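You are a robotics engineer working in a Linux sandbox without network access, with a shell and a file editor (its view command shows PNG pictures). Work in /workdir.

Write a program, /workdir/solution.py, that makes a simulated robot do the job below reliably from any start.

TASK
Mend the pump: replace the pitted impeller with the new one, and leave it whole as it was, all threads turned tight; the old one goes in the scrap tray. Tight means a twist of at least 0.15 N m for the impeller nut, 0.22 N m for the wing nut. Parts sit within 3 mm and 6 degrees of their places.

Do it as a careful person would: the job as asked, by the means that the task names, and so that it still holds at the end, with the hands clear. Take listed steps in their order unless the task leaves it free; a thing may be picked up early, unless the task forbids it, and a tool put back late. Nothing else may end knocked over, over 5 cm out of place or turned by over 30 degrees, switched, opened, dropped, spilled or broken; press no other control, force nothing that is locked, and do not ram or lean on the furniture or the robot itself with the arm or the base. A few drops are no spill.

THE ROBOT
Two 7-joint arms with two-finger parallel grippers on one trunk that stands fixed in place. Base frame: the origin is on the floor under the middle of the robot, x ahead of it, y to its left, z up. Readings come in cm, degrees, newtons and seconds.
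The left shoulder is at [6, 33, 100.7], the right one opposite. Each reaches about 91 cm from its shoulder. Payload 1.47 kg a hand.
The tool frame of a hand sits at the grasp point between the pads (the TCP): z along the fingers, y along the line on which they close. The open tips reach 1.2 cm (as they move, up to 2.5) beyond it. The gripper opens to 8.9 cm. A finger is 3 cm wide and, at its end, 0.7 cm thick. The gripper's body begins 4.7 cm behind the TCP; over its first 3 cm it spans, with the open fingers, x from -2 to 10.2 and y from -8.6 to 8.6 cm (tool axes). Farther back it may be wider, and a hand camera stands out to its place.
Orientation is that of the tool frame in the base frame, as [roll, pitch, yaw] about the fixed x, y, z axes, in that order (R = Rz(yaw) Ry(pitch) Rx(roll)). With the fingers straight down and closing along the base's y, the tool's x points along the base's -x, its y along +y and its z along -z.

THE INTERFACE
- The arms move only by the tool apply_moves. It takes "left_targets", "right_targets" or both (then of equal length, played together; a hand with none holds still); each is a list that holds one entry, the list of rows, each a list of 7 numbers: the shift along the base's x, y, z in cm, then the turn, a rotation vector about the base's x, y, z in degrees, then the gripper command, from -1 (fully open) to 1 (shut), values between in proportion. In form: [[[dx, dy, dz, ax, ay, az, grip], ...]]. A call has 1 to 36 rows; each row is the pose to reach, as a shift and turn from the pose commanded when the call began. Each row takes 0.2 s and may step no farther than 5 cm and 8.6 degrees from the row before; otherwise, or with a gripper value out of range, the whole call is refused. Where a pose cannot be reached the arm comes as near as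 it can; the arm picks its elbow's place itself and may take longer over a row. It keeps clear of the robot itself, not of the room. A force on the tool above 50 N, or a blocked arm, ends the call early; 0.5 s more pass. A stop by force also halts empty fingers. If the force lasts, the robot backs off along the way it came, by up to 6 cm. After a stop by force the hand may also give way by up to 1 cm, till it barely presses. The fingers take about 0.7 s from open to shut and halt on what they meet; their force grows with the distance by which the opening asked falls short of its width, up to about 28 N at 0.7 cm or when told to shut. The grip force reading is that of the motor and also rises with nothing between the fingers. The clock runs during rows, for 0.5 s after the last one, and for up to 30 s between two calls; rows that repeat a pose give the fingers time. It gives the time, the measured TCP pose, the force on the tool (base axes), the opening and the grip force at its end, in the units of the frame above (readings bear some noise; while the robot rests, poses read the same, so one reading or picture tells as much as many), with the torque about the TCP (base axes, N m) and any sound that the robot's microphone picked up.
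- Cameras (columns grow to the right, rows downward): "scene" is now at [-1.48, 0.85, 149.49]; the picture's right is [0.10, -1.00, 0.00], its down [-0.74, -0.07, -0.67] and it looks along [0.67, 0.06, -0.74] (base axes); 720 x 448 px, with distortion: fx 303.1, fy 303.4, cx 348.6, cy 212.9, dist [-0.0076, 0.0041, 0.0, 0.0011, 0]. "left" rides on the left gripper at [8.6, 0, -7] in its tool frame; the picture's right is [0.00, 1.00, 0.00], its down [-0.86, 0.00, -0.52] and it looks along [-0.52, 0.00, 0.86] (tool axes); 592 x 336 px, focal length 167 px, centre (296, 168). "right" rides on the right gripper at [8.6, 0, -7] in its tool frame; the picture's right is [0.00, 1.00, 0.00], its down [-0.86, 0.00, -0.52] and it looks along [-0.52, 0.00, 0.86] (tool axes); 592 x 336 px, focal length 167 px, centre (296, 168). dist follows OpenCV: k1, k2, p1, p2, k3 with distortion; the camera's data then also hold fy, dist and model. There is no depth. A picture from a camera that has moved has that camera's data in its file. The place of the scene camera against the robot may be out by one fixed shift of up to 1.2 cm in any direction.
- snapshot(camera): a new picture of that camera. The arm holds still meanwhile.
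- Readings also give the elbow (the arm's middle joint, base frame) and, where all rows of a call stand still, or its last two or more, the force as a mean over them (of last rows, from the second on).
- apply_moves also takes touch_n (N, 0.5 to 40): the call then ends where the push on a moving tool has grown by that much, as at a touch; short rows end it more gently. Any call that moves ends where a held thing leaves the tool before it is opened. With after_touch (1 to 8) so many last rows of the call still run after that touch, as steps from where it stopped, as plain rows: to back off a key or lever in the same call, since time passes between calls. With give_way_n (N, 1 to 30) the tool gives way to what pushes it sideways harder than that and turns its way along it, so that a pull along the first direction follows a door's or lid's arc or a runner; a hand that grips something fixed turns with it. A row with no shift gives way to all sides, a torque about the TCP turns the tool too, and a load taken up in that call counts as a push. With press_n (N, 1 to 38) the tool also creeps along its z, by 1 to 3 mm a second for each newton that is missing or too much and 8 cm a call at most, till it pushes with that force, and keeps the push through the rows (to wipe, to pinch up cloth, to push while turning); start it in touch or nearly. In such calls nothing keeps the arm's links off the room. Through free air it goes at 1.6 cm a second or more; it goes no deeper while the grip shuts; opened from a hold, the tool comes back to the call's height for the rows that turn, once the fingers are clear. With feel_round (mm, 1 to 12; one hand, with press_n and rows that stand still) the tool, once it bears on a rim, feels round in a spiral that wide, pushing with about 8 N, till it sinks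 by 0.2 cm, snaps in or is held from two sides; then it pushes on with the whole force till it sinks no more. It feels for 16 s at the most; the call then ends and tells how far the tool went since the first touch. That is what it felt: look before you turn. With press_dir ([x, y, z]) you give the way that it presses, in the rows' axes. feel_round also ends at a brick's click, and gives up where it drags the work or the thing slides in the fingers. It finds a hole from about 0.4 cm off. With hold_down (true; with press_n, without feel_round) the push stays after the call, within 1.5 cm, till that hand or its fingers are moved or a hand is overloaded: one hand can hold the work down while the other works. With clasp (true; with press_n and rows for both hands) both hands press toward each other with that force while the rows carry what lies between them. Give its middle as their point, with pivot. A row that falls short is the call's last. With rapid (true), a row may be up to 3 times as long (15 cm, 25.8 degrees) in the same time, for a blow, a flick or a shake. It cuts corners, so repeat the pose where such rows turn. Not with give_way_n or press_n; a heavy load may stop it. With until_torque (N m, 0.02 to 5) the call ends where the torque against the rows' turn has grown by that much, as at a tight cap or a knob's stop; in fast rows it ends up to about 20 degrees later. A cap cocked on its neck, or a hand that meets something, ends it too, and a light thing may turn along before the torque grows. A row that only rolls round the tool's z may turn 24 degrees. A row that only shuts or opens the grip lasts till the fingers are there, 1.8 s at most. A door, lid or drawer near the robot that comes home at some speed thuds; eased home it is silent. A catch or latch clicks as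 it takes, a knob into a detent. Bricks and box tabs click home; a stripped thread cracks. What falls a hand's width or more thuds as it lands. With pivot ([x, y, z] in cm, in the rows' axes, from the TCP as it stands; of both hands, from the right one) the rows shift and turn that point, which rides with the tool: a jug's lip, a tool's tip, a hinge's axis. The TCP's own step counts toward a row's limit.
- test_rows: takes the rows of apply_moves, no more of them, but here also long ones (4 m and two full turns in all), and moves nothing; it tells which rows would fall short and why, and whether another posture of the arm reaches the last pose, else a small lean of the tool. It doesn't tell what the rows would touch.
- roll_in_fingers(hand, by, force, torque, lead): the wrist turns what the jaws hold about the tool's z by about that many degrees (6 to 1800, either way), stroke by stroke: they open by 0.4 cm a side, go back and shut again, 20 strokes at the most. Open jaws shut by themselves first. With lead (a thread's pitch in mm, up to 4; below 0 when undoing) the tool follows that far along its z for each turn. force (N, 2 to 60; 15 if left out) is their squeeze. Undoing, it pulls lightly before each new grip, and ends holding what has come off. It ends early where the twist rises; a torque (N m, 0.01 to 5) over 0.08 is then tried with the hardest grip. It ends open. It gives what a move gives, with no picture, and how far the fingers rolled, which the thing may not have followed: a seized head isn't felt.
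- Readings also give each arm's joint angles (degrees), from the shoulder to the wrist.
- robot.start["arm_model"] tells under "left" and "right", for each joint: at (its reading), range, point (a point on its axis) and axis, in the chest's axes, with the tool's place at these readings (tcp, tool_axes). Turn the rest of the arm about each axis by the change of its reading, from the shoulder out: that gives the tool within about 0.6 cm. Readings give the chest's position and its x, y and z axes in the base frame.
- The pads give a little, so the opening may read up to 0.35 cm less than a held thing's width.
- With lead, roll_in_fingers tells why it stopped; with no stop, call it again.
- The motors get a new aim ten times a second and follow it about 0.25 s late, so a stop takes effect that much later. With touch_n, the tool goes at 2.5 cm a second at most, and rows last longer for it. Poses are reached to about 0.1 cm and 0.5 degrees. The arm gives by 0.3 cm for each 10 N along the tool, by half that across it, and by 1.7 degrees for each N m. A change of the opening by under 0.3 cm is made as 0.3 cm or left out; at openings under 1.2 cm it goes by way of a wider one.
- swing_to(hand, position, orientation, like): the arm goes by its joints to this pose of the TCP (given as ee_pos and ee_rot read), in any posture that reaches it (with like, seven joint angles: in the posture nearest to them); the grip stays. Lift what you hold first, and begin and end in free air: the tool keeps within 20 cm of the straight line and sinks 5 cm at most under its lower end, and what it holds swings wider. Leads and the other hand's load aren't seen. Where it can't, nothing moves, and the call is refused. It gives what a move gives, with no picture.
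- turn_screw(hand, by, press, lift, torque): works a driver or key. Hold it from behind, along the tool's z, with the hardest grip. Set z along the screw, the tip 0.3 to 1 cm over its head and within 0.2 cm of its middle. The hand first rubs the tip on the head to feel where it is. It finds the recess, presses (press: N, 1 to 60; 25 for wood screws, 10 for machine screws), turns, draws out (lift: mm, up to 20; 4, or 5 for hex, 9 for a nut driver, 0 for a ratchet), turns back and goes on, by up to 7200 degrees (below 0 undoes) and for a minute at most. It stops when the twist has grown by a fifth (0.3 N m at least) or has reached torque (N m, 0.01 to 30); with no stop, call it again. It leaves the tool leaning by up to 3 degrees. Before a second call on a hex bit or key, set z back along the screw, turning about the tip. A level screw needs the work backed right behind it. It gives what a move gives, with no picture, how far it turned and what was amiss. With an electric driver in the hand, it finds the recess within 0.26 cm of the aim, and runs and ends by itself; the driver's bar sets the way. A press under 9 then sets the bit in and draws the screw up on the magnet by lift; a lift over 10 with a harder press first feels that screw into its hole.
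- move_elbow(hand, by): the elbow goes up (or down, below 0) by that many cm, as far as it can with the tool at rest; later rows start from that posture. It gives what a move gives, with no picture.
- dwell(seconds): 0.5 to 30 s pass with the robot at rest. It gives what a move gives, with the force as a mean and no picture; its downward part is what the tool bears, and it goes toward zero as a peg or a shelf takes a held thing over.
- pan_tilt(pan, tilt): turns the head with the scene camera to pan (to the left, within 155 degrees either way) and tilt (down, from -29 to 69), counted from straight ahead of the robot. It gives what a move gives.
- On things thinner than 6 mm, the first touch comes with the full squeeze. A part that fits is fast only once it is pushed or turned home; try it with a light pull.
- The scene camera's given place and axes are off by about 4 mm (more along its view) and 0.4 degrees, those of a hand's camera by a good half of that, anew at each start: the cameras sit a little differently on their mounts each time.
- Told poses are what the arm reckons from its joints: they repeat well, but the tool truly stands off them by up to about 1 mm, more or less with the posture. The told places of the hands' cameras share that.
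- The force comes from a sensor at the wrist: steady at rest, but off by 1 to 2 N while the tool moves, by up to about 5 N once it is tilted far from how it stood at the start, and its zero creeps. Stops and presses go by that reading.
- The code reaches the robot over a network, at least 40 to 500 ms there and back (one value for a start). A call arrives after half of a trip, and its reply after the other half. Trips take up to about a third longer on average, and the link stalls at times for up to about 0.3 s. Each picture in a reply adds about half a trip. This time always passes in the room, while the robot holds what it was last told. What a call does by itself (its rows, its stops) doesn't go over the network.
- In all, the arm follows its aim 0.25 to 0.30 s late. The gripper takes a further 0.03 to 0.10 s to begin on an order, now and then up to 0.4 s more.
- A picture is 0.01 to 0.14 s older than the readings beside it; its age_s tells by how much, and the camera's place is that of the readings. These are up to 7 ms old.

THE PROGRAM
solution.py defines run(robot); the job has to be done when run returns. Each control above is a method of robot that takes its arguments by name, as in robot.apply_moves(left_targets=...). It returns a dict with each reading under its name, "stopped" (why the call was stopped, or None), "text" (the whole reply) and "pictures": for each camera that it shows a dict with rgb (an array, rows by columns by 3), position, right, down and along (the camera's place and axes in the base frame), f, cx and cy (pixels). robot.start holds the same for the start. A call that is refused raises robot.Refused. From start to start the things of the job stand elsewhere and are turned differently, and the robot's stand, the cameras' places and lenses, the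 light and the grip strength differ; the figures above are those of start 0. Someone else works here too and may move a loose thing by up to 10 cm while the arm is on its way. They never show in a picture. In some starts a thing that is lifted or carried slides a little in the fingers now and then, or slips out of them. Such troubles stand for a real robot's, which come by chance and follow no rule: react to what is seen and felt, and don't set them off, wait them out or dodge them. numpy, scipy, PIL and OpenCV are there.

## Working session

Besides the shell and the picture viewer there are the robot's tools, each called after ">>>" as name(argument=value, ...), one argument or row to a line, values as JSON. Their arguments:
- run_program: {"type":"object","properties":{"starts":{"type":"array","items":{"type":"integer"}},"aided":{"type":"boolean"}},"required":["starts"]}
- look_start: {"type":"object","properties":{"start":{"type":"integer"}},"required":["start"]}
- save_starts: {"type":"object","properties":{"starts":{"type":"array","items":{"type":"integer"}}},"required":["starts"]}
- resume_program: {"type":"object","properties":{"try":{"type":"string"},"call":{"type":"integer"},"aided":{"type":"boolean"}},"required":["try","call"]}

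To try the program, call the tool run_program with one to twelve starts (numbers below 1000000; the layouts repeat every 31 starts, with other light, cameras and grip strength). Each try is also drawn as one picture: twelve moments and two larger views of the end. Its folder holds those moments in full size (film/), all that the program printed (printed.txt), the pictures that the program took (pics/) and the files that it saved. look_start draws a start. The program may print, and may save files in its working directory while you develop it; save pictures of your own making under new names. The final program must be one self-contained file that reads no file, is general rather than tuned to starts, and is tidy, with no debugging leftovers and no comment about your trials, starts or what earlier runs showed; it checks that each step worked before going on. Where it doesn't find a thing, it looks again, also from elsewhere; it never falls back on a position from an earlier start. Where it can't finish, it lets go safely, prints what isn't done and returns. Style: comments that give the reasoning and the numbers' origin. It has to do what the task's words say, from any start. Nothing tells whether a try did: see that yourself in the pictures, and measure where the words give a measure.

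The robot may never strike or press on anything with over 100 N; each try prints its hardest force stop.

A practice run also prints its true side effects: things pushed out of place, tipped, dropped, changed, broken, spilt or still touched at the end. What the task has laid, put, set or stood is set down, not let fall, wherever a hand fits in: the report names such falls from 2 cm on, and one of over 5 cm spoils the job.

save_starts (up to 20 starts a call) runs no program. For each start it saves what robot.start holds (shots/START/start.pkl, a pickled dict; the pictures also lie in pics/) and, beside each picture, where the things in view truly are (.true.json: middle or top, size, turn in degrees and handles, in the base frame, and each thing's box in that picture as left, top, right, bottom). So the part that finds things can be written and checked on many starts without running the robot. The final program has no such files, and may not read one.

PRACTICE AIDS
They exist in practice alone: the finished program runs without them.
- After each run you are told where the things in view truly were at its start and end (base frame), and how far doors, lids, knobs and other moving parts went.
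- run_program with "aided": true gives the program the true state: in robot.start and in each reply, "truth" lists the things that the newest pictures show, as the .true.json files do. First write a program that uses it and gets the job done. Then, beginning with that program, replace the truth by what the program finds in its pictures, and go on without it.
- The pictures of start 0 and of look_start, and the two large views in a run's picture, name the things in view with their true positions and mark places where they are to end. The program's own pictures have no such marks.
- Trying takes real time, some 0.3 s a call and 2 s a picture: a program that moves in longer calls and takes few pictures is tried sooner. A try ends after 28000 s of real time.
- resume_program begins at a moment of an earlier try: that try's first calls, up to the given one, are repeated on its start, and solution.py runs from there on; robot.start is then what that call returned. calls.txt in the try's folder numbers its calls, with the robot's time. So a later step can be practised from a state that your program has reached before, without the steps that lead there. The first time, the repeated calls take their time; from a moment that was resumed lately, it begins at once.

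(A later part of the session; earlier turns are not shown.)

View /workdir/runs/040_start129/film.png

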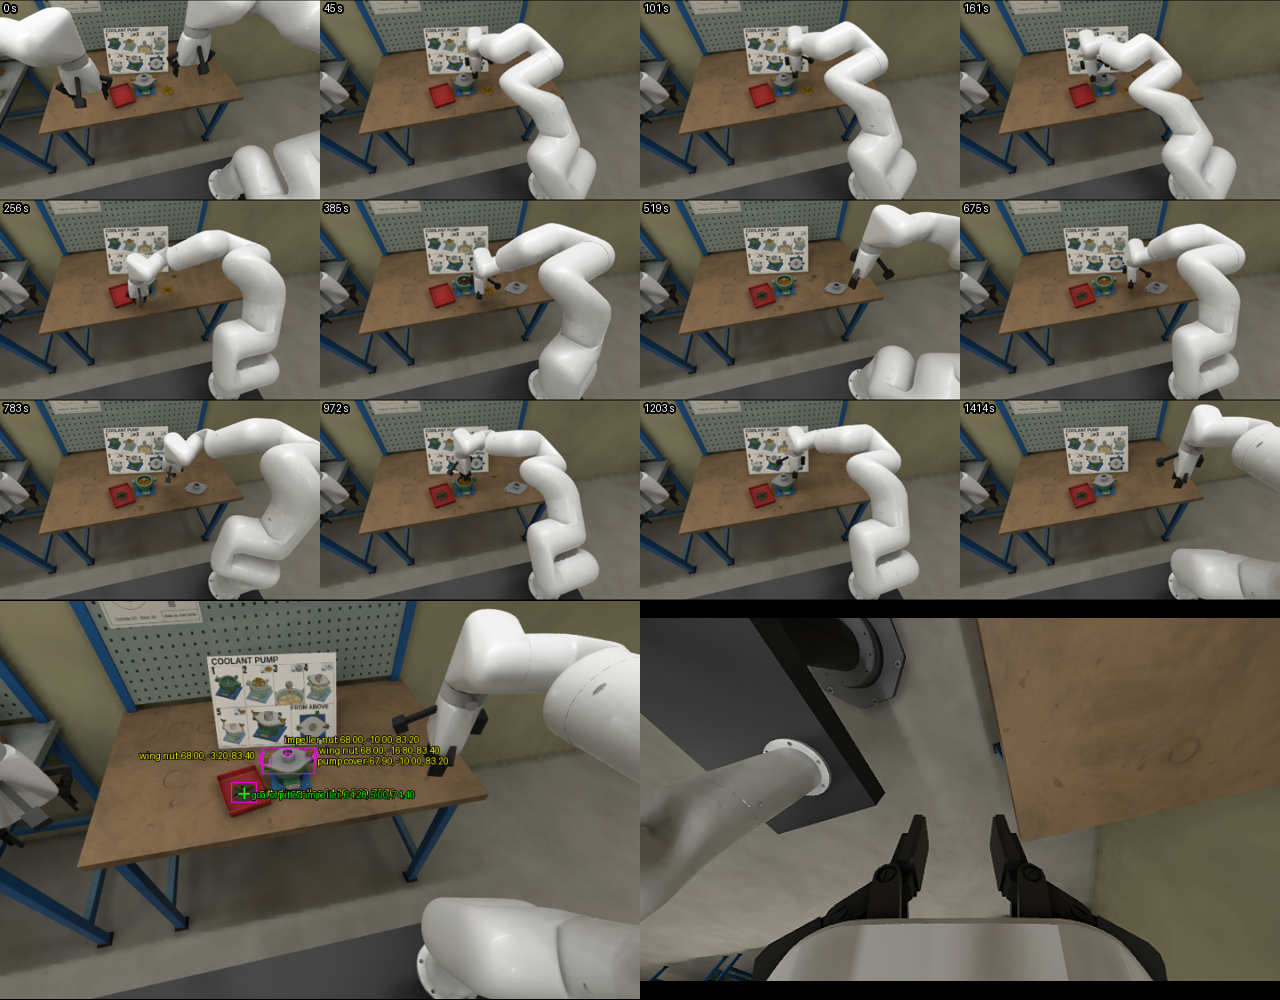

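```bash
cd /workdir; python3 - <<'EOF'
import cv2, numpy as np
fs=[("124 fitted","runs/040_start124/pics/526_left.png"),("129 fitted","runs/040_start129/pics/500_right.png"),("121 fitted","runs/035_start121/pics/319_right.png"),("129 original","runs/040_start129/pics/156_right.png")]
out=[]
for n,f in fs:
    im=cv2.imread(f); c=im[100:260,216:376]; c=cv2.resize(c,(480,480),interpolation=cv2.INTER_CUBIC)
    cv2.putText(c,n,(8,24),0,0.8,(255,255,255),2); out.append(c)
cv2.imwrite("/tmp/nutcheck.png",np.vstack([np.hstack(out[:2]),np.hstack(out[2:])]))
EOF
```

```text
(no output)
```

View /tmp/nutcheck.png

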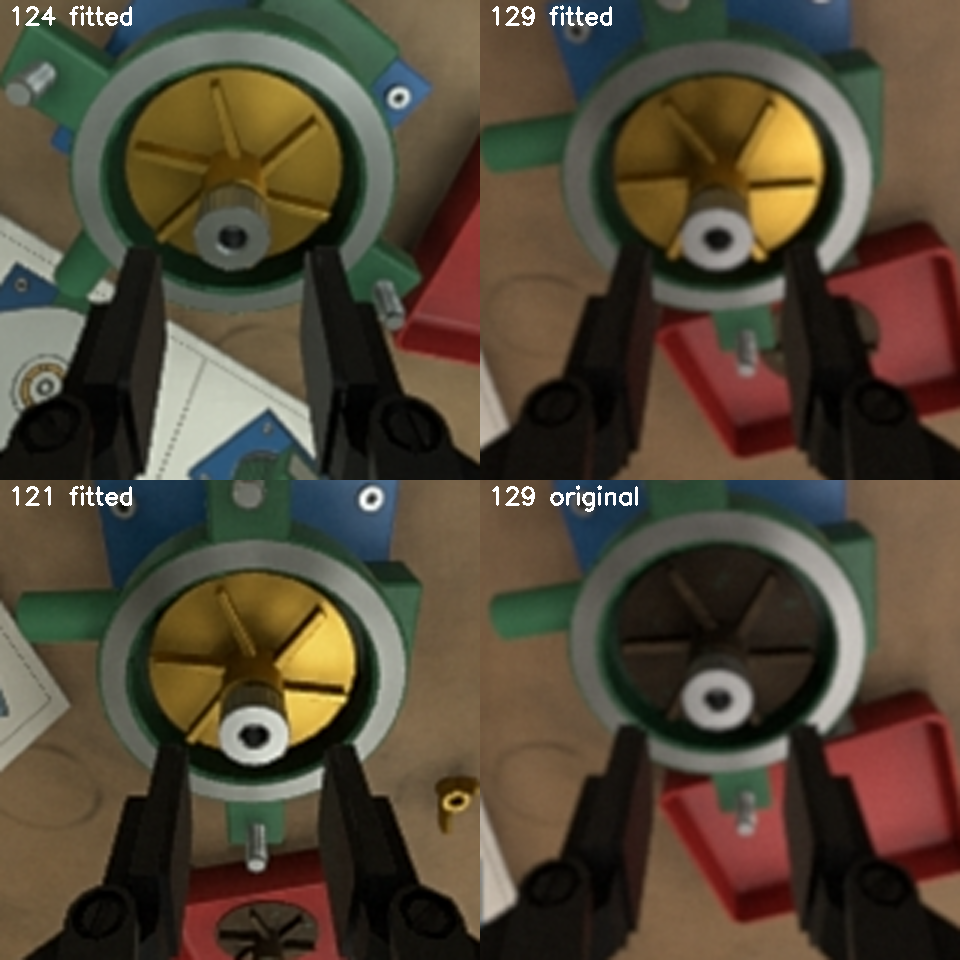

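```bash
cd /workdir; md5sum solution.py runs/040_start135/solution.py; cat runs/0{34,35,40}_start*/printed.txt | grep -c "The pump is mended"; cat runs/0{34,35,40}_start*/printed.txt | grep -i trouble | sed 's/.*: //' | sort | uniq -c; grep -l "slipped\|shifted" runs/0{34,35,40}_start*/printed.txt | wc -l; grep -H "rouble" runs/034_start*/printed.txt
```

```text
54116ba0729bd7f16b7ee79f07653a6b  solution.py
54116ba0729bd7f16b7ee79f07653a6b  runs/040_start135/solution.py
36
      1 it has shifted in the fingers.
      1 it is not where it was.
     18 it slipped out of the fingers.
      1 the hand finds no way to it.
11
runs/034_start101/printed.txt:Trouble in the step 'take off the first wing nut': it slipped out of the fingers.
runs/034_start101/printed.txt:Trouble in the step 'fit the cover': it slipped out of the fingers.
runs/034_start102/printed.txt:Trouble in the step 'screw on the impeller nut': it is not where it was.
runs/034_start105/printed.txt:Trouble in the step 'scrap the pitted impeller': it has shifted in the fingers.
runs/034_start105/printed.txt:Trouble in the step 'fit the new impeller': it slipped out of the fingers.
runs/034_start108/printed.txt:Trouble in the step 'scrap the pitted impeller': it slipped out of the fingers.
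runs/034_start108/printed.txt:Trouble in the step 'screw on the first wing nut': it slipped out of the fingers.
runs/034_start111/printed.txt:Trouble in the step 'fit the new impeller': the hand finds no way to it.
```

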